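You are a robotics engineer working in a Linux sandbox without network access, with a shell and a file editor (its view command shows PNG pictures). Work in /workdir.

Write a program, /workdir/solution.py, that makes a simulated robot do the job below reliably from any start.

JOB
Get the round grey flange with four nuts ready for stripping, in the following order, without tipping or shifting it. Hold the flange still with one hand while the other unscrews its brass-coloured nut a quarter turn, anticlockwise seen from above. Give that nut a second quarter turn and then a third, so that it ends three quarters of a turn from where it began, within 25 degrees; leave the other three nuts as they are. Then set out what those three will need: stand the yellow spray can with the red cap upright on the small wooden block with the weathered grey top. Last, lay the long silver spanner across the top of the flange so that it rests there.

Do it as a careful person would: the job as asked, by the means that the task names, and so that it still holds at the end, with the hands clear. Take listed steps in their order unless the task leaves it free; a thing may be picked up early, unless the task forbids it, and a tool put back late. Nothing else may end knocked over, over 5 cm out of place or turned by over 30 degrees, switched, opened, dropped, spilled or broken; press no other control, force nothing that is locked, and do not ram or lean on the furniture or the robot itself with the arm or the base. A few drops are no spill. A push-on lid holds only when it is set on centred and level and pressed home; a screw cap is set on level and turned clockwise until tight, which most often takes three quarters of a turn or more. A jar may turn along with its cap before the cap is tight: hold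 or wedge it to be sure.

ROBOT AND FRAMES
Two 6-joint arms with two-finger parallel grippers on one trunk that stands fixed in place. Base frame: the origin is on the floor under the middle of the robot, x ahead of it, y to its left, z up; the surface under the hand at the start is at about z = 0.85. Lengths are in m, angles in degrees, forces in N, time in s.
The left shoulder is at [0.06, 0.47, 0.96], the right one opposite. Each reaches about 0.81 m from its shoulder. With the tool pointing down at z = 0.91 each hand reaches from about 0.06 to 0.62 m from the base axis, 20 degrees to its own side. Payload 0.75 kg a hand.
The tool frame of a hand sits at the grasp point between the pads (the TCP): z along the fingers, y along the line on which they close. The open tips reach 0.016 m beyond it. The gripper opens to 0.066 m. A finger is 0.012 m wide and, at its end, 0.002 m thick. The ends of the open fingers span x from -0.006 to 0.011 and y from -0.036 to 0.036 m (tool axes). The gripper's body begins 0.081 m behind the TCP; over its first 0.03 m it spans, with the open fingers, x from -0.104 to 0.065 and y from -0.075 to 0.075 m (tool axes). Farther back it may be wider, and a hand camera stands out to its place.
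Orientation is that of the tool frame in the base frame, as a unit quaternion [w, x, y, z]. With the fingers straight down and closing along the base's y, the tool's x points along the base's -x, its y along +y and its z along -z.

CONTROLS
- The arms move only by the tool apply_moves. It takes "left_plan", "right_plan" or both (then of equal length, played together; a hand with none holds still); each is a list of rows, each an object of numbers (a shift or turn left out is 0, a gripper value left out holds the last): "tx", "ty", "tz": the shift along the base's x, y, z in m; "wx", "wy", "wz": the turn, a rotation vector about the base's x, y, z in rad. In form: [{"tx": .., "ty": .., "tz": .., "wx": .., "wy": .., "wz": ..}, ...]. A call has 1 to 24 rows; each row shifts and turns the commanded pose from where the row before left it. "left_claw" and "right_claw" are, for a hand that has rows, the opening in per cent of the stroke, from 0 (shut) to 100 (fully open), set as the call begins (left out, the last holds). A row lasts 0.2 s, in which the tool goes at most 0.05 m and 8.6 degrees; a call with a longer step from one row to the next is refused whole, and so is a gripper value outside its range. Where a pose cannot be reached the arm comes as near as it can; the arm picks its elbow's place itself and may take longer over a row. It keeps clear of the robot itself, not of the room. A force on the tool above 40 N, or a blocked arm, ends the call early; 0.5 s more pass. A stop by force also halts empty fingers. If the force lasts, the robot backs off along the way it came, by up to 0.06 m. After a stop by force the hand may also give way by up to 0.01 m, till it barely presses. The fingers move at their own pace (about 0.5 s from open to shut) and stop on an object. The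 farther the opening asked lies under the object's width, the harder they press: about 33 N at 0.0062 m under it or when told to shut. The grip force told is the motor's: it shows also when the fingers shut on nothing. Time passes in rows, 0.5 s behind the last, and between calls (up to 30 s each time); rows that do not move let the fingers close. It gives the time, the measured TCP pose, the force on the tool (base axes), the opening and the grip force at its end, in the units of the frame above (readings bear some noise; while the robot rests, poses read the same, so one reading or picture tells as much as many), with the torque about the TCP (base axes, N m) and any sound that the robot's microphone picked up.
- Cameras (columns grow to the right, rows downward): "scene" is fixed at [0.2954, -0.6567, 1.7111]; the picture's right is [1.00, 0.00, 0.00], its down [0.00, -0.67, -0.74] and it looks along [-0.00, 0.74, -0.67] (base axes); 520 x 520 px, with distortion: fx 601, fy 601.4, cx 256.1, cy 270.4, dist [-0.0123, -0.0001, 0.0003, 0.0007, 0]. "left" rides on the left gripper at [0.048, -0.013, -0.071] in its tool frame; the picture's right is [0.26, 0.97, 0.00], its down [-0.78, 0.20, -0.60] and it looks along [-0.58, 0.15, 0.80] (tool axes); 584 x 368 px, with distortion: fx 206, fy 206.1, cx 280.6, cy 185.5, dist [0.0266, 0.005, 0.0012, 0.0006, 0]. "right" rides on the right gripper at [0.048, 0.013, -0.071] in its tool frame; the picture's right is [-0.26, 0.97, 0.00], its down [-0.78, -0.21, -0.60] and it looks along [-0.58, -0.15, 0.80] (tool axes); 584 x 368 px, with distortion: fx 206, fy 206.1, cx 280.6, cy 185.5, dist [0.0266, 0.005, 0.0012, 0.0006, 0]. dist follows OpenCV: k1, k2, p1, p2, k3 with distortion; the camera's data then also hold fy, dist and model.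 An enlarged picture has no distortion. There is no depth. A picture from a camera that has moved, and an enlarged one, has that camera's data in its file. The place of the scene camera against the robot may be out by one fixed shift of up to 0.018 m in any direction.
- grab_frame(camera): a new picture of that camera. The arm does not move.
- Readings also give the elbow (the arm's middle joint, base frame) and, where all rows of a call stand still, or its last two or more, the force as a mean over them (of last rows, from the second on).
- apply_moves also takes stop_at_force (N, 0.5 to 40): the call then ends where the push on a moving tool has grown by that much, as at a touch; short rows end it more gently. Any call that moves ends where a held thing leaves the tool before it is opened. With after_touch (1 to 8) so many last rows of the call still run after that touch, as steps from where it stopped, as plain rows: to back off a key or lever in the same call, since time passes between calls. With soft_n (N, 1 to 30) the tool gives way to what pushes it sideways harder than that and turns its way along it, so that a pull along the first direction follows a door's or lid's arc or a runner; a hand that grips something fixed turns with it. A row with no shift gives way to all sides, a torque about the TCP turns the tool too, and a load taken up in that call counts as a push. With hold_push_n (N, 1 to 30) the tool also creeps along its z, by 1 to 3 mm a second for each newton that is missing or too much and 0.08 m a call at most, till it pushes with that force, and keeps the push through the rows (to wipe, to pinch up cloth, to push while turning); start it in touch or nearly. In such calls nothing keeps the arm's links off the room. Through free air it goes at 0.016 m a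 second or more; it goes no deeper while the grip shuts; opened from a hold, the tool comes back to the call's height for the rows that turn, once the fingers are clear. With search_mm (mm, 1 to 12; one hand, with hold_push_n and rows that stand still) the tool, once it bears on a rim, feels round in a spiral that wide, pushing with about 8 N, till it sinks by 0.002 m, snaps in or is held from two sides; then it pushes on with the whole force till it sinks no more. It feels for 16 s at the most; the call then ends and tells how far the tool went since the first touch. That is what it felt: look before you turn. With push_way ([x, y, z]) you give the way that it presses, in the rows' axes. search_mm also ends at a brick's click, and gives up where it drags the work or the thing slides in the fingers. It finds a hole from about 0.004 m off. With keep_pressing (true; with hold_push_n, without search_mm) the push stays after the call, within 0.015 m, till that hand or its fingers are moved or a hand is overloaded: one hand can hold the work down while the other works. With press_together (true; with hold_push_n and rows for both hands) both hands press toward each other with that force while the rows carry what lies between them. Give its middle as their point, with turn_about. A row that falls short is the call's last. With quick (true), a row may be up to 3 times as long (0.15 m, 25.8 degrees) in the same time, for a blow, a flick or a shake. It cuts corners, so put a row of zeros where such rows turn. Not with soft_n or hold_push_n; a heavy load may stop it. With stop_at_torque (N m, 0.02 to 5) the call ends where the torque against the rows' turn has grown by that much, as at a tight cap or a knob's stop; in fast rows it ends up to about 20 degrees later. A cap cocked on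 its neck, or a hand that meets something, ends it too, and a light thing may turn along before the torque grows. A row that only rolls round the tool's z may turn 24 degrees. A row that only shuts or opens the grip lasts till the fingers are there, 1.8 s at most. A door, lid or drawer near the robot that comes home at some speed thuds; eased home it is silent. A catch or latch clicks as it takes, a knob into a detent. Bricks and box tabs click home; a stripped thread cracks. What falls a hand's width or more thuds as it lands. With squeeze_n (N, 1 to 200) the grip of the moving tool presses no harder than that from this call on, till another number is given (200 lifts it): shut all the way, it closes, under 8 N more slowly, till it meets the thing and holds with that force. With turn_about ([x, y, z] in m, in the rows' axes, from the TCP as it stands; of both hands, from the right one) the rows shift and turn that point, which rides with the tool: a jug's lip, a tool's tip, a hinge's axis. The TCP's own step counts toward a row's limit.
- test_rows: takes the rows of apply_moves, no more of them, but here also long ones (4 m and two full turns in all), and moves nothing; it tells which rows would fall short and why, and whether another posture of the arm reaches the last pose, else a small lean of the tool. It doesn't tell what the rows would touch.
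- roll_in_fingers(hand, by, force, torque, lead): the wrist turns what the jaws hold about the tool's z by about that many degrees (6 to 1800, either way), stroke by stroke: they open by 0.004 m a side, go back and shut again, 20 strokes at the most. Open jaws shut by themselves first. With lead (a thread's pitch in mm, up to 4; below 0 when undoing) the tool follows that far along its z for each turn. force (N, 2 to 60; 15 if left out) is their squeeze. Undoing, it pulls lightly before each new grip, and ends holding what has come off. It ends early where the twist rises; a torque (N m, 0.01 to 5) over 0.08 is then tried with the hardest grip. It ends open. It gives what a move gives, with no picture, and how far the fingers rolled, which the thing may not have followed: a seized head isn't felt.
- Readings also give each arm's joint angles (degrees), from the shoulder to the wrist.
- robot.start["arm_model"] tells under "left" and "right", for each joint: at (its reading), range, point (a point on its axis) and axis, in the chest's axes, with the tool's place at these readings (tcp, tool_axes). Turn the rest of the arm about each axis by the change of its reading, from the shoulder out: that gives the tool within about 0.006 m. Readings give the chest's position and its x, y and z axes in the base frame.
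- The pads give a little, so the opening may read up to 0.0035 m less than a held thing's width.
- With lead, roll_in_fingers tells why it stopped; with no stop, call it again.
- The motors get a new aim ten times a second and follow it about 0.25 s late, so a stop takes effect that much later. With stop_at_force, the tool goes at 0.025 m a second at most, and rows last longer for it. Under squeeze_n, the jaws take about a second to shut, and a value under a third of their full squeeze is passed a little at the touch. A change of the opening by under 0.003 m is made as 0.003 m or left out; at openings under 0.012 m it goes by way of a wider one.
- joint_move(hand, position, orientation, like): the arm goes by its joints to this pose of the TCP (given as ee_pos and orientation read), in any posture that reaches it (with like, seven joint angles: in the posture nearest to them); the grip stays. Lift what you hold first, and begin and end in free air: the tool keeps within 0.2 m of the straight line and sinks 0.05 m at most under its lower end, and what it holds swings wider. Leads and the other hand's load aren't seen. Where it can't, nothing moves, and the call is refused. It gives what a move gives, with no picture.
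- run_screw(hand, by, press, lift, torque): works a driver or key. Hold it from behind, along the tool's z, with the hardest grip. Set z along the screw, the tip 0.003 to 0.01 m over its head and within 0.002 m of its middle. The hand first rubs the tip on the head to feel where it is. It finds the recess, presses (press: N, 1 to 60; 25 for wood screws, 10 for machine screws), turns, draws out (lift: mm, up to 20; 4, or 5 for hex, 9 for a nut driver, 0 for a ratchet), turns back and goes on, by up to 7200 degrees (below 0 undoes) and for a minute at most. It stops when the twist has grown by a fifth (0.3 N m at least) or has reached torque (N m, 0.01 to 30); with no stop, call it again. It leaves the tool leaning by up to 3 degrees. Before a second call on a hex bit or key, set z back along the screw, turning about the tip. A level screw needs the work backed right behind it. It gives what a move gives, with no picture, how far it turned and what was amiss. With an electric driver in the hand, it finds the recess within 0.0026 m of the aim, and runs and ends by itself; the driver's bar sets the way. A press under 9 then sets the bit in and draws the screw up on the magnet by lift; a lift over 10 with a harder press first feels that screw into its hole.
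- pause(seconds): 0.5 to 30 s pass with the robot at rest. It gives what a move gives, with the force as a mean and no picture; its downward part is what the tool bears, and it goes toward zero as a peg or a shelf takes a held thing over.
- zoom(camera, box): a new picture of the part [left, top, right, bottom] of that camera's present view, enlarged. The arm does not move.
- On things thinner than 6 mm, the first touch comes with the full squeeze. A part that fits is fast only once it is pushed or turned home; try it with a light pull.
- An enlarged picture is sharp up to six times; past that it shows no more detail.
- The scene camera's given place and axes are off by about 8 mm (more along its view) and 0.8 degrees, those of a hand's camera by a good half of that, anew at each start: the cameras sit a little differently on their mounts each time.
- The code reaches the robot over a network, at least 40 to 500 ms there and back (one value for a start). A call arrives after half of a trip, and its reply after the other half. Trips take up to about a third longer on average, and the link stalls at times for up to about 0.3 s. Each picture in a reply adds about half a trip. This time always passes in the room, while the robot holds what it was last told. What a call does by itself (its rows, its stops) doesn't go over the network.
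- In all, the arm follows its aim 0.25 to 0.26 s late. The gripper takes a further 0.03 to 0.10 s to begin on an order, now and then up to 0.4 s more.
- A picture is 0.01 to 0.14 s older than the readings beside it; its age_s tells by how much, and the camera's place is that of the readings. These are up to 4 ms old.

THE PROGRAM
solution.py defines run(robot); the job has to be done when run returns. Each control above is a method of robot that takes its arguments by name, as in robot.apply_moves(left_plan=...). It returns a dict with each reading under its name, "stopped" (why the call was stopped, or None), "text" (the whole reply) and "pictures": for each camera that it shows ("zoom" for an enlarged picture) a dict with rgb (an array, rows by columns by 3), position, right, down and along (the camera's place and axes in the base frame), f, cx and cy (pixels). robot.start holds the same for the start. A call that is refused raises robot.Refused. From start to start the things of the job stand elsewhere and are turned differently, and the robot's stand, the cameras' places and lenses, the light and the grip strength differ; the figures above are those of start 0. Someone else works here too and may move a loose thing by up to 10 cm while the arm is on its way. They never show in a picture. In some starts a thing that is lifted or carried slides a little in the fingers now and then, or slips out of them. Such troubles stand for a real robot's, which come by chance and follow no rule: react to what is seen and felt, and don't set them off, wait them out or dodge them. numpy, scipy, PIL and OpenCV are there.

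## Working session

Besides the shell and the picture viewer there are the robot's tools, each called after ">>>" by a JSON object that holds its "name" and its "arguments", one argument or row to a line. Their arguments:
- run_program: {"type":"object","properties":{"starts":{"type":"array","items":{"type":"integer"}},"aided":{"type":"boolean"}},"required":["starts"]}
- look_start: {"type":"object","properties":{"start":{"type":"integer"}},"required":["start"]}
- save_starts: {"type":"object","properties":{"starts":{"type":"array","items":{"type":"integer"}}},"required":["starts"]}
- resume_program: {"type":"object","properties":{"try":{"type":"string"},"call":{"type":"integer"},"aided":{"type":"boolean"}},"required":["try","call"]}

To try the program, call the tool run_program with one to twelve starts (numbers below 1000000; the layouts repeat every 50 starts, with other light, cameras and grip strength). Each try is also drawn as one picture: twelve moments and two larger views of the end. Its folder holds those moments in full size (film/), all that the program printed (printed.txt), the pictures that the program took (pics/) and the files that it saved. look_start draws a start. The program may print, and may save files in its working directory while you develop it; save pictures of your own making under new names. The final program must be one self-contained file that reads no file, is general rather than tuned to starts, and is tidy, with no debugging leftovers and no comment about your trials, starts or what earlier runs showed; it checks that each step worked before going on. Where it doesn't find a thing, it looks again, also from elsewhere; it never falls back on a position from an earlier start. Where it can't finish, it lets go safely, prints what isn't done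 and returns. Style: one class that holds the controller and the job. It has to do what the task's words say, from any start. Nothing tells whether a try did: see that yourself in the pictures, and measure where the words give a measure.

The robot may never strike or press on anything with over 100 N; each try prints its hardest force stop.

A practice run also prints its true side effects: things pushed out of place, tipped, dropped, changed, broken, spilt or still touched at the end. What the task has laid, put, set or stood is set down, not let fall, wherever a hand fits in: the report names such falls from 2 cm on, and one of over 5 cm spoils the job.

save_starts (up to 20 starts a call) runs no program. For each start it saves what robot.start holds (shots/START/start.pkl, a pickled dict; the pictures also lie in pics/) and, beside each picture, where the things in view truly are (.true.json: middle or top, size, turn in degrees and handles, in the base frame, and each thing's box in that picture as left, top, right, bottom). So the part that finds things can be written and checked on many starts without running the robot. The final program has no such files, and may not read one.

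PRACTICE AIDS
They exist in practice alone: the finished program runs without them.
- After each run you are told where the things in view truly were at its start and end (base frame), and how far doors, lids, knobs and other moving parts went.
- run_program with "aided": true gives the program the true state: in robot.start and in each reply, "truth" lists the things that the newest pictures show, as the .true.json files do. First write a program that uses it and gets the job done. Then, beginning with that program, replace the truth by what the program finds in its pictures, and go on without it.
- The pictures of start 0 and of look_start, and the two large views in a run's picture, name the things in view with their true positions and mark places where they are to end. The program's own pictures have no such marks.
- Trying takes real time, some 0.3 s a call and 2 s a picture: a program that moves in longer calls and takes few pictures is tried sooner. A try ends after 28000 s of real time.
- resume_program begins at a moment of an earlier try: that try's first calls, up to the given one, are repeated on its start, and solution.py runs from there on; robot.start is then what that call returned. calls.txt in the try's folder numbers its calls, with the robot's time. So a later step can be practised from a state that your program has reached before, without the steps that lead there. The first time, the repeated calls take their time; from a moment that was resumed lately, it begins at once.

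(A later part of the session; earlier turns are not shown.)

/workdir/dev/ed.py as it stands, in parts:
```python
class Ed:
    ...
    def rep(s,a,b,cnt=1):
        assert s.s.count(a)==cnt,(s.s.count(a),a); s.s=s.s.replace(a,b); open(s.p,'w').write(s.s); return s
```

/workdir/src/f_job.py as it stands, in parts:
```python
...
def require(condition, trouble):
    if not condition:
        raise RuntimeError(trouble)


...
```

```bash
cd /workdir && sed -n 1,340p src/f_job.py
```

```text
# ------------------------------------------------------ the controller and job

ROW_KEYS = ("tx", "ty", "tz", "wx", "wy", "wz")
STILL = np.zeros(6)
OTHER = dict(left="right", right="left")
THINGS = ("flange", "can", "block", "spanner", "beam")
ATTEMPTS, HOLD_FORCE, TOUCH_FORCE, LONGEST_STROKE, CAN_HOVER = 8, 6, 3, 33.0, 0.032
HELD_GAPS, RELEASE_GAP = dict(can=(0.046, 0.059), spanner=(0.009, 0.018)), dict(can=FULL_GAP, spanner=0.032)

# What a hand holds: the thing, its pose in the tool frame, and its pose before it was taken.
Load = namedtuple("Load", "name pose source")


def require(condition, trouble):
    if not condition:
        raise RuntimeError(trouble)


def in_steps(change, length):
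    """A shift and a rotation vector split into equal steps that are short enough for rows."""
    count = int(max(np.linalg.norm(change[:3]) / length, np.degrees(np.linalg.norm(change[3:])) / 6.5)) + 1
    return [change / count] * count


class FlangeJob:
    """Drives the robot through the job. A step that goes wrong raises RuntimeError and is begun afresh."""

    def __init__(self, robot):
        self.robot, self.state = robot, robot.start
        self.start_poses = {hand: self.reading(hand) for hand in HANDS}
        self.aimed_axes = {hand: self.reading(hand)[1] for hand in HANDS}
        self.skew = {hand: np.eye(3) for hand in HANDS}
        self.rise = {hand: 0.0 for hand in HANDS}
        self.camera_error = {camera: np.zeros(3) for camera in (*HANDS, "scene")}
        self.load = {hand: None for hand in HANDS}
        self.layout, self.overviews = {}, []
        self.fallen, self.failed_holds, self.failed_ways = set(), [], []
        self.pressing, self.pressed_at = False, None
        self.turned, self.corner, self.unseen_stroke = 0.0, None, 0.0

    # Readings and their corrections

    def reading(self, hand):
        axes = Rotation.from_quat(np.roll(self.state[hand + "_orientation"], -1)).as_matrix()
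        return np.array(self.state[hand + "_ee_pos"]), axes

    def skew_at(self, hand, position):
        """The turn from the hand's read axes to its true ones; it goes round with the arm."""
        frame = turn(UP, azimuth(hand, position))
        return frame @ self.skew[hand] @ frame.T

    def as_read(self, hand, pose):
        return pose[0] - self.rise[hand] * UP, self.skew_at(hand, pose[0]).T @ pose[1]

    def pose(self, hand):
        position, axes = self.reading(hand)
        return position + self.rise[hand] * UP, self.skew_at(hand, position) @ axes

    def opening(self, hand):
        return self.state[hand + "_finger_gap"]

    def level(self, hand, seen, yaw=None):
        """Correct the hand's readings so that a thing it saw stands on the bench, with this yaw if given."""
        tcp = self.pose(hand)[0]
        fix = Rotation.from_rotvec(swing_between(seen[1][:, 2], UP)).as_matrix()
        if yaw is not None:
            fix = turn(UP, yaw - heading(fix @ seen[1][:, 0])) @ fix
        frame = turn(UP, azimuth(hand, tcp))
        origin = tcp + fix @ (seen[0] - tcp)
        self.skew[hand] = frame.T @ fix @ frame @ self.skew[hand]
        self.rise[hand] += BENCH_Z - origin[2]
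        return on_bench(origin[0], origin[1], heading(fix @ seen[1][:, 0]))

    def shift_layout(self, shift):
        self.layout = {name: shifted(pose, shift) for name, pose in self.layout.items()}
        self.overviews = [dict(view, position=view["position"] + shift) for view in self.overviews]
        self.camera_error["scene"] += shift

    # Moving

    def send(self, hand, steps, **options):
        """Run steps (a shift and a rotation vector each) as rows. Tells whether the robot stopped short."""
        for first in range(0, len(steps), 24):
            batch = steps[first:first + 24]
            for step in batch:
                self.aimed_axes[hand] = Rotation.from_rotvec(step[3:]).as_matrix() @ self.aimed_axes[hand]
            rows = [dict(zip(ROW_KEYS, step.tolist())) for step in batch]
            self.state = self.robot.apply_moves(**{hand + "_plan": rows}, **options)
            stopped = bool(self.state["stopped"]) or "out of reach" in self.state["text"]
            if stopped:
                self.aimed_axes[hand] = self.reading(hand)[1]
            if self.state["stopped"]:
                self.pressing = False
            self.check_load(hand)
            if stopped:
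                return True
        return False

    def follow(self, hand, poses, stride):
        """Move from where the hand is through poses; the rows get shorter near full stretch."""
        steps, last = [], (self.reading(hand)[0], self.aimed_axes[hand])
        for pose in poses:
            target = self.as_read(hand, pose)
            change = np.r_[target[0] - last[0], rotvec(target[1] @ last[1].T)]
            steps += in_steps(change, min(stride, max(0.008, 0.4 * reach_slack(hand, target))))
            last = target
        return self.send(hand, steps + [STILL])

    def settle(self, hand, pose, level=0.002, upright=0.004, tries=10):
        """Close in on a pose nearby, from above where it lies lower. Tells whether the soft joints got there."""
        gain, before, resisted, play = 1.0, 0.0, 0.0, 0.04
        for attempt in range(tries + 1):
            error = pose[0] - self.pose(hand)[0]
            askew = np.degrees(np.linalg.norm(rotvec(self.as_read(hand, pose)[1] @ self.aimed_axes[hand].T)))
            there = np.hypot(*error[:2]) < level and abs(error[2]) < upright and askew < 1.5
            bearing_down = error[2] < 0 and self.state[hand + "_force"][2] > 20
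            if there or attempt == tries or resisted > play or bearing_down:
                return there
            bounced = error[2] * before < 0 and abs(error[2]) > upright
            gain, before = (0.3 * gain if bounced else min(2 * gain, 1.0)), error[2]
            rise = gain * (error[2] + 0.35 * max(-error[2] - upright, 0))
            self.follow(hand, [shifted(pose, (rise - error[2]) * UP)], 0.012)
            sunk = pose[0][2] - error[2] - self.pose(hand)[0][2]
            resisted = resisted - rise if sunk < 0.002 < -rise else 0.0
            play = 0.04 if rise > 0 else 0.012 if sunk > 0.002 else play  # the joints stick only on turning back

    def lift(self, hand, by, way=UP):
        """Draw the hand away by at least most of this distance, however hard it was pressing."""
        start = self.pose(hand)
        for _ in range(5):
            if (self.pose(hand)[0] - start[0]) @ way > 0.7 * by:
                break
            self.follow(hand, [within_reach(hand, shifted(start, by * way), 0.006)], 0.012)

    def travel(self, hand, pose, lowest=0.0):
        """Go to a pose in free air, over the things that are in the way."""
        load = self.load[hand]
        room = dict(without(self.layout, load and load.name), hand=self.pose(OTHER[hand]))
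        points = load and place(load.pose, LOAD_POINTS[load.name])
        stride, stops = 0.02 if load else 0.035, 0.0
        while self.follow(hand, route(room, hand, self.pose(hand), pose, self.opening(hand), points, lowest), stride):
            stretched = reach_slack(hand, self.reading(hand)) < 0.025  # here the joints' friction reads as a large force
            stride, stops = 0.012, stops + (0.2 if stretched else 1)
            require(stops < 3, f"the {hand} arm was stopped on its way")

    def park(self, hand):
        pose = SHOULDER[hand] + 0.26 * bearing(-20) + 0.20 * UP, tool_axes(-20, 80)
        if np.linalg.norm(pose[0] - self.pose(hand)[0]) > 0.05:
            self.travel(hand, pose)

    def grip(self, hand, gap):
        self.send(hand, [STILL], **{hand + "_claw": 100 * gap / FULL_GAP})

    def roll(self, hand, degrees):
        """Turn the wrist alone, anticlockwise seen from behind the hand."""
        self.send(hand, in_steps(np.r_[0, 0, 0, -np.radians(degrees) * self.aimed_axes[hand][:, 2]], 1) + [STILL])

    def push_down(self, hand, force, inward=0.0, **options):
        """Sink until the hand bears on something with this force, slanting toward the shoulder if asked."""
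        way = -UP - inward * bearing(azimuth(hand, self.pose(hand)[0]))
        for _ in range(6):
            before = self.pose(hand)[0][2]
            self.send(hand, [STILL] * 14, hold_push_n=force, push_way=(way / np.linalg.norm(way)).tolist(), **options)
            if before - self.pose(hand)[0][2] < 0.002:
                break

    # Looking

    def view(self, camera):
        return self.view_of(camera, self.robot.grab_frame(camera=camera)["pictures"][camera])

    def placed(self, camera, picture, taken_at=None):
        """A picture with its camera's place corrected, and carried along if the hand has moved since."""
        if camera == "scene":
            return dict(picture, position=picture["position"] + self.camera_error[camera])
        then, now = taken_at or self.reading(camera), self.pose(camera)
        position = place(now, local(then, picture["position"]) + self.camera_error[camera])
        return dict(picture, position=position, **{a: now[1] @ then[1].T @ picture[a] for a in ("right", "down", "along")})

    def view_of(self, camera, picture):
        """A picture without what the fingers hide in it, or for the scene camera the arms."""
        hulls = {hand: arm_hulls(hand, self.pose(hand), self.opening(hand)) for hand in HANDS}
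        hiding = hulls["left"] + hulls["right"] if camera == "scene" else hulls[camera][:2]
        return masked(make_view(self.placed(camera, picture)), hiding, 0.2 if camera == "scene" else 0.7)

    def close_up(self, camera, point, radius):
        """An enlarged picture of what lies within a radius of a point."""
        whole = self.placed(camera, self.robot.start["pictures"][camera], self.start_poses.get(camera))
        height, width = whole["rgb"].shape[:2]
        depth = max((point - whole["position"]) @ whole["along"], 0.03)
        half = np.clip(radius * whole["f"] / depth, 16, height / 2)
        u, v = np.clip(project(whole, point), half, [width - half, height - half])
        box = [int(u - half), int(v - half), int(u + half), int(v + half)]
        return self.view_of(camera, self.robot.zoom(camera=camera, box=box)["pictures"]["zoom"])

    def calibrate(self, hand, view):
        """Find the camera's true place on the hand from where the open fingers show."""
        pose, gap = self.pose(hand), self.opening(hand)
        bare = dict(view, clear=np.ones_like(view["clear"]))
        fits = [fit(bare, lambda eye: fingers_outline(gap), shifted(pose, pose[1] @ [x, y, 0]), [0.006] * 3 + [0.02] * 3, 0.005)
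                for x, y in product((-0.004, 0.004), repeat=2)]
        seen, support, _ = max(fits, key=lambda result: result[1])
        if support > 0.7:
            self.camera_error[hand] = self.camera_error[hand] - local(pose, seen[0])
        return support > 0.7

    def look_from(self, hand, point, back, height, pitch):
        """Bring a hand's camera to bear on a point of the bench."""
        yaw = azimuth(hand, point)
        back = min(back, level_distance(point, SHOULDER[hand]) - 0.2)
        pose = on_bench(*point[:2])[0] - back * bearing(yaw) + height * UP, tool_axes(yaw, pitch)
        while hand_clearance(self.layout, hand, within_reach(hand, pose, 0.04), FULL_GAP) < 0.04 and pose[0][2] < 1.2:
            pose = shifted(pose, 0.02 * UP)
        self.travel(hand, within_reach(hand, pose, 0.04))

    def survey(self, *names):
        """Find things in the scene camera's picture. Returns the names of those that don't show."""
        view, missing = self.view("scene"), []
        for name in names:
            seen = seek(view, self.layout, name, (0.45, 0.0), 0.62, 0.8)
            if seen is None:
                missing.append(name)
                continue
            if name == "flange":
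                near = self.close_up("scene", place(seen, [0, 0, 0.02]), 0.11)
                seen = face_brass(near, fit(near, flange_outline, seen, [0.03, 0.03, 0.03, 0.8, 0.8, 0.01], 0.003)[0])[0]
                seen = through_nut(seen, fit_nut(near, seen))
                self.camera_error["scene"][2] += BENCH_Z - seen[0][2]
                view = dict(view, position=view["position"] + (BENCH_Z - seen[0][2]) * UP)
            self.layout[name] = at_rest(name, seen)
        self.overviews.append(view)
        return missing

    def find(self, *names):
        """Find things with the scene camera, else with the arms out of its way, else from the hands."""
        missing = self.survey(*names)
        if missing:
            for hand in HANDS:
                self.park(hand)
            missing = self.survey(*missing)
        for hand, y in (("left", 0.35), ("left", 0.05), ("right", -0.35), ("right", -0.05)):
            if missing:
                self.look_from(hand, np.array([0.45, y]), 0.15, 0.30, 70)
                missing = [name for name in missing if not self.sight(hand, name, (0.45, y), 0.35)]
                self.park(hand)
        require(set(missing) <= {"beam"}, f"cannot find the {' or the '.join(missing)}")

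    def sight(self, camera, name, near=None, reach=0.14):
        """Look for a thing near a point, or near its last place, and enter it in the layout. Tells whether it shows."""
        near = self.layout[name][0] if near is None else near
        view = self.close_up(camera, near + TOP[name] / 2 * UP, 0.18) if camera == "scene" else self.view(camera)
        seen = seek(view, self.layout, name, near, reach, 0.8 if camera == "scene" else 2)
        if seen is not None:
            self.layout[name] = at_rest(name, face_brass(view, seen)[0] if name == "flange" else seen)
            self.overviews.append(view)
        return seen is not None

    def sight_flange(self, hand, slant):
        """The flange and its brass nut as a hand sees them, near where the layout has them."""
        view, known = self.view(hand), self.layout["flange"]
        seen = locate(view, "flange", known, 0.06, slant)
        require(seen is not None, "the flange is not where it was")
        faced, clearness = face_brass(view, seen)
        if clearness < 0.3:
            faced = seen[0], seen[1] @ turn(UP, yaw_of(known) - yaw_of(seen))
        require(abs(wrap(yaw_of(faced) - yaw_of(known))) < 12, "the flange has been turned")
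        nut = fit_nut(self.close_up(hand, place(faced, [BOLT_R, 0, BRASS_TOP]), 0.03), faced)
        return through_nut(faced, nut), nut

    def take_bearings(self, hand):
        """Bring a hand's readings and the layout into agreement by a look at the flange."""
        known = self.layout["flange"]
        shift = self.level(hand, self.sight_flange(hand, 4)[0], yaw_of(known))[0] - known[0]
        require(np.linalg.norm(shift) < 0.045, "the flange has been moved")
        self.shift_layout(shift)

    def level_on_flange(self, hand):
        """The same from close by, where little of the flange may show. Tells whether it did."""
        known = self.layout["flange"]
        seen = locate(self.view(hand), "flange", known, 0.03, 2)
        if seen is not None:
            self.shift_layout(self.level(hand, seen)[0] - known[0])
        return seen is not None

    # The nut

    def plan_hands(self):
        """Plan both hands' places on the flange; the can is set aside if it leaves the right arm no way."""
        def room_by_can(hold):
            return hand_clearance(dict(can=self.layout["can"]), "right", compose(self.layout["flange"], hold.pose), hold.gap)

        free = plan_hold(without(self.layout, "can"), self.failed_holds)
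        if room_by_can(free) < 0.05:
            self.look_at_can()
        if room_by_can(free) > 0.025:
            return free
        cramped = plan_hold(self.layout, self.failed_holds)
        if cramped.cost < free.cost + 0.3 and room_by_can(cramped) > 0.022:
            return cramped
        spot = plan_aside(self.layout, free, self.overviews)
        require(spot is not None, "there is no place to set the can aside")
        self.set_can_aside(spot)
        return free

    def hold_flange(self, hold):
        """Press the right hand's fingertips on the flange."""
        def target(height):
            return shifted(compose(self.layout["flange"], hold.pose), height * UP)

        self.grip("right", hold.gap)
        self.travel("right", within_reach("right", target(0.065), 0.008))
        self.settle("right", target(0.05), 0.004, 0.008, 4)
        require(self.level_on_flange("right"), "the flange is not under the right hand")
        if hold.cost > 0.6:
            hold = plan_hold(self.layout, self.failed_holds, like=hold)
        self.settle("right", target(0.025), 0.004, 0.008, 4)
        self.level_on_flange("right")
        self.settle("right", target(0.012), 0.002, 0.007, 6)
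        self.press_flange(target(0))

    def press_flange(self, pose):
        """Bear down on the flange with the right hand at this pose, more lightly where the arm is at full stretch."""
        def short(depth):
            return max(0.003 - reach_slack("right", self.as_read("right", shifted(pose, -depth * UP))), 0)

        force, depth = (TOUCH_FORCE, PRESS_DEPTH / 2) if short(PRESS_DEPTH) else (HOLD_FORCE, PRESS_DEPTH)
        self.push_down("right", force, short(depth) / (depth + self.pose("right")[0][2] - pose[0][2]), keep_pressing=True)
        tips = local(self.layout["flange"], place(self.pose("right"), finger_tips(self.opening("right"))))
        x, y, z = tips[tips[:, 2].argmin()]
        require(abs(z - FLANGE_H) < 0.006 and np.hypot(x, y) < FLANGE_R and level_distance(self.pose("right")[0], pose[0]) < 0.015,
                "the right hand missed the flange's top")
        self.pressing, self.pressed_at = True, self.pose("right")[0]

    def count_turn(self, nut):
        """Add up the nut's turn from where its corners point; they repeat every 60 degrees."""
        pose, support = nut
        require(support > 0.55, "the brass nut does not show clearly")
        corner = yaw_of(pose) - yaw_of(self.layout["flange"])
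```

```bash
cd /workdir && sed -n 341,700p src/f_job.py
```

```text
        if self.corner is not None:
            self.turned += self.unseen_stroke / 2 + wrap(corner - self.corner - self.unseen_stroke / 2, 60)
        self.corner, self.unseen_stroke = corner, 0.0

    def check_nut_from_above(self):
        seen, (nut, support) = self.sight_flange("left", 2)
        self.layout["flange"] = self.level("left", seen, yaw_of(self.layout["flange"]))
        self.count_turn((compose(self.layout["flange"], relative(seen, nut)), support))

    def check_nut_between_fingers(self):
        """Measure the nut from close by. Tells whether it showed well enough."""
        flange = self.layout["flange"]
        nut, support = fit_nut(self.close_up("left", place(flange, [BOLT_R, 0, BRASS_TOP]), 0.025), flange)
        if support > 0.7:
            self.layout["flange"] = shifted(flange, (nut[0] - place(flange, [BOLT_R, 0, 0])) * [1, 1, 0])
            self.count_turn((nut, support))
        return support > 0.7

    def stroke(self, hold, most):
        """Take the nut by two flats and turn it by at most this much, within the wrist's free sector."""
        def flats():
            return hold.yaw + (self.corner + yaw_of(self.layout["flange"]) - hold.yaw + 3) % 60 - 3

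        def at_nut(yaw):
            return nut_pose(self.layout["flange"], yaw, hold.lean)

        now, yaw = self.pose("left"), flats()
        if np.linalg.norm(now[0] - at_nut(yaw)[0]) > 0.012 or abs(wrap(yaw_of(now) - yaw_of(at_nut(yaw)))) > 10:
            self.rise_off_nut()
            self.settle("left", backed(at_nut(yaw), NUT_HOVER), 0.004, 0.008, 4)
            self.check_nut_from_above()
            yaw += wrap(flats() - yaw, 60)
            self.settle("left", backed(at_nut(yaw), NUT_HOVER - 0.008), 0.003, 0.009, 4)
            if not self.settle("left", at_nut(yaw), 0.002, 0.0033):
                return self.rise_off_nut()
            self.check_nut_between_fingers()
        if not self.settle("left", at_nut(yaw), 0.0025, 0.0033):
            return self.rise_off_nut()
        if not self.pressing:
            self.press_flange(self.pose("right"))
        self.grip("left", 0.0)
        if self.pressing and abs(self.opening("left") - NUT_FLATS) < 0.0035:
            self.unseen_stroke = min(most, LONGEST_STROKE, hold.yaw + STROKE_ROOM - 3 - yaw)
            self.roll("left", self.unseen_stroke)
        self.grip("left", NUT_GAP)
        if not self.check_nut_between_fingers():
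            self.rise_off_nut()
            self.check_nut_from_above()

    def rise_off_nut(self):
        now = self.pose("left")
        missing = BENCH_Z + STUD_TOP + TIP_Z + 0.014 - now[0][2]
        if missing > 0:
            self.lift("left", missing + 0.003, -now[1][:, 2])

    def turn_nut(self):
        self.find(*THINGS)
        self.park("right")
        self.look_from("left", self.layout["flange"][0], 0.07, 0.17, 78)
        self.survey(*THINGS)
        self.take_bearings("left")
        self.overviews.append(self.view("left"))
        self.park("left")
        self.look_from("right", self.layout["flange"][0], 0.13, 0.17, 60)
        self.take_bearings("right")
        self.survey("can", "block")
        hold = self.plan_hands()
        try:
            self.hold_flange(hold)
            self.unscrew(hold)
        except RuntimeError:
            self.failed_holds.append(hold)
            raise

    def unscrew(self, hold):
        """Give the nut its three quarter turns while the right hand holds the flange."""
        self.grip("left", NUT_GAP)
        above = backed(nut_pose(self.layout["flange"], hold.yaw + STROKE_ROOM / 3, hold.lean), 0.10)
        self.travel("left", within_reach("left", above))
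        self.check_nut_from_above()
        for goal in (90, 180, 270):
            for _ in range(12):
                if self.turned > goal - 4:
                    break
                require(np.linalg.norm(self.pose("right")[0] - self.pressed_at) < 0.008, "the right hand has lost its hold")
                self.stroke(hold, goal - self.turned)
            require(abs(self.turned - goal) < 12 or goal < min(self.turned, 270), "the nut does not follow the fingers")
        self.rise_off_nut()
        self.settle("left", within_reach("left", above), 0.01, 0.02, 3)
        self.check_nut_from_above()
        require(abs(self.turned - 270) < 15, "the nut is not at three quarters of a turn")

    # Carrying

    def take(self, hand, name, pose):
        """Shut the fingers on a thing that has this pose."""
        self.grip(hand, 0.0)
        self.load[hand] = Load(name, relative(self.pose(hand), pose), pose)
        self.check_load(hand)

    def check_load(self, hand):
        """What the fingers have lost has to be taken and set down anew, wherever it fell."""
        load = self.load[hand]
        if load and not HELD_GAPS[load.name][0] < self.opening(hand) < HELD_GAPS[load.name][1]:
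            self.fallen.add(load.name)
            self.let_go(hand)
            raise RuntimeError(f"the {load.name} is not between the fingers")

    def carried(self, hand):
        return compose(self.pose(hand), self.load[hand].pose)

    def bringing(self, hand, pose):
        """The hand's pose that gives what it holds this pose."""
        return compose(pose, inverse(self.load[hand].pose))

    def let_go(self, hand):
        """Open the fingers and draw them clear."""
        name = self.load[hand].name
        self.layout[name] = at_rest(name, self.carried(hand))
        self.load[hand] = None
        self.grip(hand, RELEASE_GAP[name])
        self.lift(hand, 0.09, -self.pose(hand)[1][:, 2])

    def put_down(self, hand):
        """Lower what the hand holds until it is borne, and let go."""
        self.push_down(hand, TOUCH_FORCE)
        self.fallen.discard(self.load[hand].name)
        self.let_go(hand)

    def put_back(self, hand):
        """Return what the hand holds to where it came from."""
        above = self.bringing(hand, shifted(self.load[hand].source, 0.025 * UP))
        self.lift(hand, 0.03)
        self.travel(hand, above)
        self.settle(hand, above, 0.004, 0.01, 3)
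        self.put_down(hand)

    # The can

    def look_at_can(self):
        self.look_from("right", self.layout["can"][0], 0.09, self.layout["can"][0][2] - BENCH_Z + 0.30, 70)
        require(self.sight("right", "can"), "the can is not where it was")

    def pick_can(self, destination):
        """Take the can by its cap, steeply but so that the arm reaches the destination too."""
        self.grip("right", FULL_GAP)
        self.look_at_can()
        feet = self.layout["can"][0], destination + 0.03 * UP
        pitch = next((p for p in (55, 45, 35) if min(reach_slack("right", cap_pose(foot, p)) for foot in feet) > 0.085), 25)
        self.travel("right", backed(cap_pose(feet[0], pitch), 0.085))
        self.settle("right", backed(cap_pose(feet[0], pitch), 0.07), 0.004, 0.008, 4)
        seen = locate(self.view("right"), "can", self.layout["can"], 0.03, 2)
        require(seen is not None, "the can is not before the fingers")
        foot = place(seen, [0, 0, CAP_GRIP_Z]) - CAP_GRIP_Z * UP
        for back in (0.05, 0.0):
            there = self.settle("right", backed(cap_pose(foot, pitch), back), 0.003, 0.006, 6)
        require(there, "the right hand does not get round the can's cap")
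        self.take("right", "can", (foot, turn(UP, azimuth("right", foot))))

    def carry_can(self, foot):
        """Lift the can and bring its foot over a point, upright."""
        pose = self.bringing("right", (foot + CAN_HOVER * UP, turn(UP, azimuth("right", foot))))
        require(reach_slack("right", pose) > 0.01, "the can's place is out of reach")
        self.lift("right", max(pose[0][2] - self.pose("right")[0][2], 0.001))
        self.travel("right", pose)
        self.settle("right", pose, 0.008, 0.012, 3)

    def set_can_aside(self, spot):
        self.pick_can(spot)
        self.carry_can(spot)
        self.put_down("right")
        self.look_at_can()

    def sight_can_over_block(self, touching):
        """The carried can as the scene camera sees it, and the level way from its foot to the middle of the block.

        That camera is poor at depth, so the can is slid along the line of sight to the height that it must have.
        """
        hanging = shifted((self.pose("right")[0], np.eye(3)), -CAP_GRIP_Z * UP)
        view = self.close_up("scene", hanging[0] + 0.08 * UP, 0.17)
        can = locate(view, "can", hanging, 0.05, 3)
        require(can is not None, "the carried can does not show")
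        self.layout["can"] = can
        block = seek(view, self.layout, "block", self.layout["block"][0], 0.14, 0.8)
        require(block is not None, "the block does not show")
        self.layout["block"], top = at_rest("block", block), block[0] + BLOCK[2] * UP
        borne = touching and abs(hanging[0][2] - top[2]) < 0.022
        height = top[2] + CAN_R * np.sin(np.radians(tilt_of(can))) if borne else hanging[0][2]
        ray = can[0] - view["position"]
        can = shifted(can, ray * (height - can[0][2]) / ray[2])
        return can, (top - can[0]) * [1, 1, 0], borne

    def can_is_set(self):
        self.find("can", "block")
        self.sight("scene", "can")
        along, across, height = np.abs(local(self.layout["block"], self.layout["can"][0]))
        return along < 0.04 and across < 0.018 and height > 0.02 and "can" not in self.fallen

    def stand_can(self):
        if self.can_is_set():
            return
        self.pick_can(self.layout["block"][0] + BLOCK[2] * UP)
        self.carry_can(self.layout["block"][0] + BLOCK[2] * UP)
        allowance = np.zeros(3)  # for how the can strays while it is lowered
        for attempt in range(6):
            can, way, _ = self.sight_can_over_block(False)
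            if np.linalg.norm(way) > 0.035:
                self.carry_can(self.carried("right")[0] * [1, 1, 0] + way + (BENCH_Z + BLOCK[2]) * UP)
                continue
            righting = swing_between(can[1][:, 2], UP)
            shift = way + allowance + np.cross(righting, CAP_GRIP_Z * can[1][:, 2])
            self.send("right", in_steps(np.r_[shift, righting], 0.008) + [STILL])
            self.push_down("right", TOUCH_FORCE)
            can, way, borne = self.sight_can_over_block(True)
            along, across, _ = way @ self.layout["block"][1]
            if borne and np.hypot(along / 2.5, across) < 0.007 + 0.0012 * attempt and tilt_of(can) < 3.5 + 0.3 * attempt:
                break
            allowance += 0.8 * way * borne
            self.lift("right", CAN_HOVER)
        else:
            raise RuntimeError("the can does not get onto the block")
        self.put_down("right")
        self.withdraw()
        require(self.can_is_set(), "the can is not on the block")

    # The spanner

    def look_at_spanner(self):
        self.grip("left", FULL_GAP)
        self.look_from("left", self.layout["spanner"][0], 0.06, 0.20, 80)
        require(self.sight("left", "spanner"), "the spanner is not where it was")

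    def pick_spanner(self, grip):
        """Take the spanner with the hand at this pose in its frame."""
        def target(height):
            return shifted(compose(self.layout["spanner"], grip), height * UP)

        raised = self.layout["spanner"][0][2] > BENCH_Z
        spread = [0.01, 0.01, 0.008, 3, 3, 4] if raised else [0.01, 0.01, 0.005, 0.5, 1, 4]
        self.travel("left", within_reach("left", target(0.10)))
        for height in (0.09, 0.04):
            self.settle("left", within_reach("left", target(height)), 0.004, 0.01, 3)
            view, known = self.view("left"), self.layout["spanner"]
            fits = [fit(view, spanner_outline, shifted(known, aside * known[1][:, 1]), spread, 0.007)
                    for aside in (0, -0.012, 0.012, -0.024, 0.024)]
            seen, support, _ = max(fits, key=lambda result: result[1])
            require(support > 0.4, "the spanner is not under the fingers")
            self.layout["spanner"] = at_rest("spanner", seen if raised else on_bench(*seen[0][:2], yaw_of(seen)))
        self.grip("left", SPANNER_GAP)
        self.settle("left", target(0.015), 0.003, 0.007, 5)
        if raised:
            self.settle("left", target(0), 0.003, 0.004, 5)
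        else:
            self.push_down("left", TOUCH_FORCE)
        self.take("left", "spanner", compose(self.pose("left"), inverse(grip)))
        self.lift("left", 0.05)

    def spanner_on_flange(self):
        along, across, _ = np.abs(local(self.layout["spanner"], self.layout["flange"][0] + FLANGE_H * UP))
        return along < 0.04 and across < 0.022 and abs(self.layout["spanner"][0][2] - BENCH_Z - FLANGE_H) < 0.016

    def spanner_lies_level(self):
        """Measure the spanner's slope against the flange's top, in one enlarged picture from the hand."""
        view = self.close_up("left", self.layout["spanner"][0], 0.16)
        flange = locate(view, "flange", self.layout["flange"], 0.03, 2)
        seen, support, _ = fit(view, spanner_outline, self.layout["spanner"], [0.01, 0.01, 0.01, LEANING, LEANING, 3], 0.005)
        return flange is None or support < 0.35 or abs(slope_of(relative(flange, seen))) < 4.5

    def lay_spanner(self):
        self.find("flange", "spanner")
        self.look_at_spanner()
        if self.spanner_on_flange() and "spanner" not in self.fallen and self.spanner_lies_level():
            return
        grip, across = plan_spanner(self.layout, self.overviews, self.failed_ways)

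        def target(height):
            return shifted(compose(compose(self.layout["flange"], across), grip), height * UP)

        self.pick_spanner(grip)
        self.travel("left", within_reach("left", target(0.055)), BENCH_Z + 0.10)
        require(self.level_on_flange("left"), "the flange is not under the spanner")
        self.settle("left", target(0.035), 0.005, 0.012, 2)
        self.settle("left", target(0.015), 0.003, 0.007, 5)
        self.put_down("left")
        self.look_at_spanner()
        require(self.spanner_on_flange(), "the spanner is not across the flange")
        if not self.spanner_lies_level():
            self.fallen.add("spanner")
            self.failed_ways.append(yaw_of(across))
            raise RuntimeError("the spanner does not lie level on the flange")

    # The job

    def withdraw(self):
        """Put back what is held, free the fingers and park both hands."""
        for hand in HANDS:
            if self.load[hand]:
                self.put_back(hand)
            if hand == "left" and self.opening(hand) < NUT_GAP - 0.005:
                self.grip(hand, NUT_GAP)
            pose = self.pose(hand)
            if pose[0][2] < BENCH_Z + 0.11 or hand_clearance(self.layout, hand, pose, self.opening(hand)) < 0.02:
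                self.lift(hand, *((0.08, -pose[1][:, 2]) if hand == "left" else (0.04, UP)))
            self.park(hand)
            if self.opening(hand) < FULL_GAP - 0.003:
                self.grip(hand, FULL_GAP)

    def attempt(self, step):
        """Run a step, afresh after each trouble, until it has worked. Tells whether it did."""
        for count in range(ATTEMPTS):
            try:
                if count:
                    self.withdraw()
                step()
                return True
            except (RuntimeError, self.robot.Refused) as trouble:
                print(f"Trouble: {trouble}.")
        return False

    def run(self):
        for hand in HANDS:
            self.calibrate(hand, self.view_of(hand, self.robot.start["pictures"][hand]))
        steps = [(self.turn_nut, "turning the brass nut"), (self.stand_can, "standing the can on the block"),
                 (self.lay_spanner, "laying the spanner across the flange")]
        for index, (step, _) in enumerate(steps):
            done, clear = self.attempt(step), self.attempt(self.withdraw)
            if not (done and clear):
                undone = [what for _, what in steps[index + done:]] + ([] if clear else ["drawing the hands clear"])
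                print(f"Not done: {', '.join(undone)}.")
                return
        print(f"Done: the nut is turned by {self.turned:.0f} degrees, the can and the spanner are set out.")


def run(robot):
    FlangeJob(robot).run()
```

```bash
cd /workdir && cat dev/ed.py dev/hooks.py dev/full.py dev/sum.py; ls; ls tries 2>/dev/null | tail -5
```

```text
class Ed:
    def __init__(s,p): s.p='/workdir/'+p; s.s=open(s.p).read()
    def rep(s,a,b,cnt=1):
        assert s.s.count(a)==cnt,(s.s.count(a),a); s.s=s.s.replace(a,b); open(s.p,'w').write(s.s); return s


# ---- development hooks
import builtins as _b, pickle as _pk, time as _time
np.set_printoptions(precision=4, suppress=True, linewidth=200)
_LOG = open('log.txt', 'w')
_CALLS = open('calls.pkl', 'wb')
def log(*a): _b.print(*a, file=_LOG, flush=True)
def mm(v, d=1): return '[' + ' '.join(f'{x * 1000:.{d}f}' for x in v) + ']'
def ls(v, d=0): return '[' + ' '.join(f'{x:.{d}f}' for x in v) + ']'
class Proxy:
    def __init__(s, robot): s._r = robot; s.start = robot.start; s.Refused = robot.Refused; s.n = 0; s.job = None; s.truth = {}; s.note(robot.start); s.last = robot.start
    def note(s, r):
        for t in r.get('truth') or []: s.truth[t['name']] = t
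    def __getattr__(s, name):
        def call(**kw):
            r = getattr(s._r, name)(**kw); s.n += 1; s.note(r)
            _pk.dump((s.n, name, kw, {k: v for k, v in r.items() if k not in ('pictures', 'truth')}), _CALLS); _CALLS.flush()
            if 'left_ee_pos' in r and s.job:
                for h in [h for h in HANDS if h + '_plan' in kw] or HANDS:
                    rows = kw.get(h + '_plan', []); d = np.sum([[q[k] for k in ROW_KEYS] for q in rows] + [STILL], axis=0)
                    p = np.array(r[h + '_ee_pos']); R = Rotation.from_quat(np.roll(r[h + '_orientation'], -1)).as_matrix(); o = 'left' if h == 'right' else 'right'
                    log(f"#{s.n} t{r['t']:.0f} {h[0].upper()}{len(rows)}", *[f'{k}={round(v, 1) if isinstance(v, float) else v}' for k, v in kw.items() if not k.endswith(('_plan', '_way'))], mm(p), 'cmd', mm(d[:3]), f'{np.degrees(np.linalg.norm(d[3:])):.0f}d', 'err', mm(p - s.last[h + '_ee_pos'] - d[:3]),
                        'rot', f"{np.degrees(np.linalg.norm(rotvec(R @ s.job.aimed_axes[h].T))):.1f}", 'F', ls(r[h + '_force']), 'gap', round(r[h + '_finger_gap'] * 1000, 1), f"{r[h + '_gripper_force']:.0f}N", 'o', mm([r[o + '_ee_pos'][2]]), f"{r[o + '_force'][2]:.0f}", r['stopped'] or '')
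                extra = [l for l in r['text'].split('\n') if l.strip() and not l.startswith(('left_', 'right_', 't:', 'chest')) and 'joints allow' not in l and not l.startswith('stops so far')]
                if extra: log('   ', ' | '.join(extra)[:400])
                s.last = r
            elif name == 'test_rows': log('test', r['text'][:300])
            return r
        return call
_view_of = FlangeJob.view_of
def view_of(self, camera, picture):
    v = _view_of(self, camera, picture); n = self.robot.n
    _pk.dump(dict({k: x for k, x in v.items() if k not in ('maps', 'clear')}, clear=v['clear'].astype(np.uint8), layout=dict(self.layout), tools={h: self.pose(h) for h in HANDS}, gaps={h: self.opening(h) for h in HANDS}, truth=dict(self.robot.truth)), open(f'v{n:03d}_{camera}.pkl', 'wb'))
    log(f'  v{n:03d}_{camera}')
    return v
FlangeJob.view_of = view_of
def fmt(x):
    if isinstance(x, tuple) and len(x) == 2 and getattr(x[1], 'shape', 0) == (3, 3): return f'({mm(x[0])} yaw {yaw_of(x):.1f} tilt {tilt_of(x):.1f})'
    if isinstance(x, dict): return '{..}' if 'rgb' in x else '{' + ', '.join(f'{k}: {fmt(v)}' for k, v in x.items()) + '}'
    if isinstance(x, (tuple, list)): return '(' + ', '.join(fmt(y) for y in x[:6]) + ')'
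    if isinstance(x, (float, np.floating)): return f'{x:.4g}'
    return str(x)
def trace(owner, name):
    f = owner[name] if isinstance(owner, dict) else getattr(owner, name)
    def g(*a, **k):
        r = f(*a, **k)
        log('  >', name, fmt([x for x in a if isinstance(x, (str, int, float))]), '->', fmt(r))
        if name == 'level': log('     skew', ls(np.degrees(rotvec(a[0].skew[a[1]])), 1), 'rise', mm([a[0].rise[a[1]]]))
        return r
    owner.__setitem__(name, g) if isinstance(owner, dict) else setattr(owner, name, g)
for _n in list(globals()):
    if _n in ('best_fit', 'face_brass', 'fit_nut', 'plan_hold', 'plan_aside', 'plan_spanner'): trace(globals(), _n)
for _n in dir(FlangeJob):
    if _n.startswith(('calibrate', 'settle', 'level', 'sight_can', 'spanner_')): trace(FlangeJob, _n)
def dev_job(robot):
    for c in (*HANDS, 'scene'):
        if c not in robot.start.setdefault('pictures', {}): robot.start['pictures'][c] = robot.grab_frame(camera=c)['pictures'][c]
    p = Proxy(robot); job = FlangeJob(p); p.job = job; return job
def print(*a): _b.print(*a); log('!!!', *a)
_count = FlangeJob.count_turn
def count_turn(self, nut):
    _count(self, nut); t = self.robot.truth.get('brass flange nut', {}).get('now')
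    log(f'  = turned {self.turned:.1f} truth', t and round(t - 1080, 1), 'nut in tool', mm(local(self.pose('left'), place(nut[0], [0, 0, BRASS_TOP]))))
FlangeJob.count_turn = count_turn
def announce(name):
    f = getattr(FlangeJob, name)
    def g(*a, **k):
        log('==', name); return f(*a, **k)
    setattr(FlangeJob, name, g)
for _n in ('turn_nut', 'hold_flange', 'press_flange', 'stroke', 'pick_can', 'carry_can', 'put_down', 'put_back', 'set_can_aside', 'stand_can', 'pick_spanner', 'let_go', 'lay_spanner', 'withdraw'): announce(_n)
_fit = fit
import sys as _sys
def fit(*a):
    r = _fit(*a)
    if _sys._getframe(1).f_locals.get('self') is not None and _sys._getframe(1).f_code.co_name not in ('<listcomp>', 'calibrate'): log('  > fit', fmt(r), 'moved', mm(r[0][0] - a[2][0]))
    return r
_hold = FlangeJob.hold_flange
def hold_flange(self, hold):
    try: _hold(self, hold)
    finally:
        f = self.layout['flange']; P = self.pose('right'); t = local(f, place(P, np.vstack([finger_corners(s, self.opening('right'))[:4] for s in (1, -1)]))); t = t[t[:, 2].argmin()]
        log('  = hold miss', mm(P[0] - compose(f, hold.pose)[0]), 'tip r', mm([np.hypot(*t[:2]), t[2] - FLANGE_H]), 'slack', mm([reach_slack('right', self.reading('right'))]))
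FlangeJob.hold_flange = hold_flange
_lies = FlangeJob.spanner_lies_level
def spanner_lies_level(self):
    r = _lies(self); log('  = truth', {k: self.robot.truth.get('bench spanner', {}).get(k) for k in ('centre', 'yaw', 'tilt')}); return r
FlangeJob.spanner_lies_level = spanner_lies_level
_slope = slope_of
def slope_of(p):
    r = _slope(p); log(f'  = slope {r:.1f} in', _sys._getframe(1).f_code.co_name, mm(p[0])); return r
def run(robot):
    try: dev_job(robot).run()
    except Exception as e:
        import traceback; log(traceback.format_exc()); print('CRASH', repr(e)[:150])
import sys,glob,re,pickle,numpy as np
for d in sorted(glob.glob(f'/workdir/runs/{sys.argv[1]}_start*'),key=lambda d:int(d.split('start')[1])):
    L=open(d+'/log.txt').read()
    print(d.split('/')[-1],'strokes',L.count('== stroke'),'stops',L.count('    stopped in'),'oor',L.count('out of reach'),'aside',L.count('== set_can_aside'),'|',' '.join(re.findall(r'tip r (\[.*?\])',L)),'|',' '.join(re.findall(r'slope (\S+) in spanner_lies',L)),' '.join(re.findall(r"'tilt': ([^}]*)",L)))
dev
pics
runs
shots
solution.py
src
start0
```

```bash
cd /workdir && cp -r src dev/src_022 && python3 - <<'E'
import sys; sys.path.insert(0,'dev')
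from ed import Ed
Ed('src/f_job.py').rep('require(support > 0.4, "the spanner is not under the fingers")','require(support > 0.62, "the spanner is not under the fingers")')
E
ls runs | tail -12; bash dev/sec.sh 022_start23 "== hold_flange" 45; cat dev/sec.sh dev/around.sh; cat dev/t_23.py
```

```text
021_start27
021_start28
021_start29
021_start30
022_start0
022_start1
022_start23
022_start26
022_start31
022_start32
022_start33
022_start34
== hold_flange
#39 t154 R1 right_claw=93 [310 -275 1146] cmd [0 0 0] err [0 0 -0] F [-7 -6 -10] gap 62 0N 
#40 t159 R24 [488 136 1030] cmd [176 414 -104] 70d err [1 -2 -11] F [-13 -25 -1] gap 62 0N 
#41 t163 R14 [495 183 960] cmd [7 45 -69] 7d err [0 0 -1] F [-10 -26 4] gap 62 0N 
#42 t164 R2 [496 189 964] cmd [0 4 -2] err [0 1 6] F [-3 -11 4] gap 62 0N 
  > settle (right, 0.004, 0.008, 4) -> True
  v043_right
  > best_fit (flange, 2) -> ([562 240 850] yaw -0 tilt 0.2)
  > level (right) -> ([562 240 850] yaw -0 tilt 0.0)
     skew [2 -2 5] rise [12]
  > level_on_flange (right) -> True
  > plan_hold () -> (5.169, ([-2 82 71] yaw 20 tilt 103.8), 0.062, [-1.6035  0.1068], 44.72, [-5.4576  0.0748  6.0234 13.7667 68.8561 69.2893 -1.6035  0.1068])
#44 t174 R5 [503 180 941] cmd [9 -9 -22] 1d err [-2 0 -0] F [2 9 4] gap 62 0N 
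  > settle (right, 0.004, 0.008, 4) -> True
  v045_right
  > best_fit (flange, 2) -> ([558 239 849] yaw -0 tilt 0.1)
  > level (right) -> ([558 239 850] yaw -0 tilt 0.0)
     skew [2 -2 5] rise [12]
  > level_on_flange (right) -> True
#46 t176 R3 [503 178 926] cmd [-1 -0 -15] err [0 -0 0] F [-0 6 4] gap 62 0N 
  > settle (right, 0.002, 0.007, 6) -> True
== press_flange
#47 t179 R14 hold_push_n=3 keep_pressing=True [507 175 919] cmd [0 0 0] err [4 -3 -6] F [0 -4 8] gap 62 0N 
#48 t183 R14 hold_push_n=3 keep_pressing=True [508 174 918] cmd [0 0 0] err [0 -0 -1] F [-0 -11 11] gap 62 0N 
  = hold miss [1 -5 9] tip r [74 9] slack [6]
!!! Trouble: the right hand missed the flange's top.
== withdraw
#49 t185 R7 [505 175 911] cmd [0 0 40] 1d err [-3 0 -47] F [-1 -3 -7] gap 62 0N 
#50 t187 R7 [506 180 960] cmd [3 -0 47] err [-2 5 1] F [12 26 -6] gap 62 0N 
#51 t192 R24 [580 -249 1080] cmd [68 -432 98] 43d err [6 2 22] F [19 9 3] gap 62 0N 
#52 t197 R18 [308 -560 1182] cmd [-270 -307 89] 41d err [-2 -3 13] F [2 1 -9] gap 62 0N 
#53 t199 R1 right_claw=100 [308 -560 1183] cmd [0 0 0] err [0 0 0] F [1 -0 1] gap 65 0N 
== turn_nut
  v054_scene
  > best_fit (flange, 0.8) -> ([557 238 847] yaw -0 tilt 0.1)
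  v055_scene
  > fit (([558 239 849] yaw 0 tilt 0.1), 0.9697, 1) moved [0 1 2]
  > face_brass () -> (([558 239 849] yaw 136 tilt 0.1), 3.034)
  > fit_nut () -> (([520 277 850] yaw 149 tilt 0.1), 1)
  > best_fit (can, 0.8) -> ([382 -225 849] yaw -0 tilt 0.1)
  > best_fit (block, 0.8) -> ([369 60 849] yaw 46 tilt 0.4)
  > best_fit (spanner, 0.8) -> ([421 449 850] yaw 89 tilt 0.1)
  > best_fit (beam, 0.8) -> ([551 -131 851] yaw 91 tilt 0.4)
#56 t213 L13 [493 274 1015] cmd [188 -108 -143] 5d err [-1 5 -2] F [-16 8 -5] gap 65 0N 
  v057_scene
#!/bin/bash
# sec.sh run from-pattern lines [skip-pattern]
awk -v p="$2" '$0 ~ p {f=1} f' runs/$1/log.txt | grep -v "^    stops so far" | grep -v "${4:-zzzz}" | sed -e 's/ rot [0-9.]* / /; s/ o \[[0-9.]*\] -\?[0-9]* / /; s/ 0d err/ err/; s/\.[0-9]\([] ]\)/\1/g' | cut -c1-170 | head -$3
#!/bin/bash
# around.sh run pattern before after
grep -B$3 -A$4 -m1 -- "$2" runs/$1/log.txt | grep -v "settle\|locate\|face_brass\|fit_nut\|level\|skew\|stroke" | sed -e 's/ rot [0-9.]* / /; s/ 0d err/ err/' | cut -c1-175
from topview import *
from t_cv import loadv
v=loadv('/workdir/runs/013_start23/v078_right.pkl'); lay=v['layout']; P=v['tools']['right']
print(P[0], {k:(p[0]*1000).round() for k,p in lay.items()})
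for dz in (0,-.003,-.01,-.02,-.03):
    Q=shifted(P,dz*UP)
    print(dz,[ (n,[round(thing_distance(n,lay[n],place(Q,box_surface(*b,.005))).min()*1000) for b in BODY_BOXES]+[round(thing_distance(n,lay[n],place(Q,finger_points(.062))).min()*1000)]) for n in ('beam','block','flange')])
im=top(lay,[(P,.062,(0,0,255))]); 
mont([im,v['rgb']],'dev/m.png',2,['a','b'],1)
```

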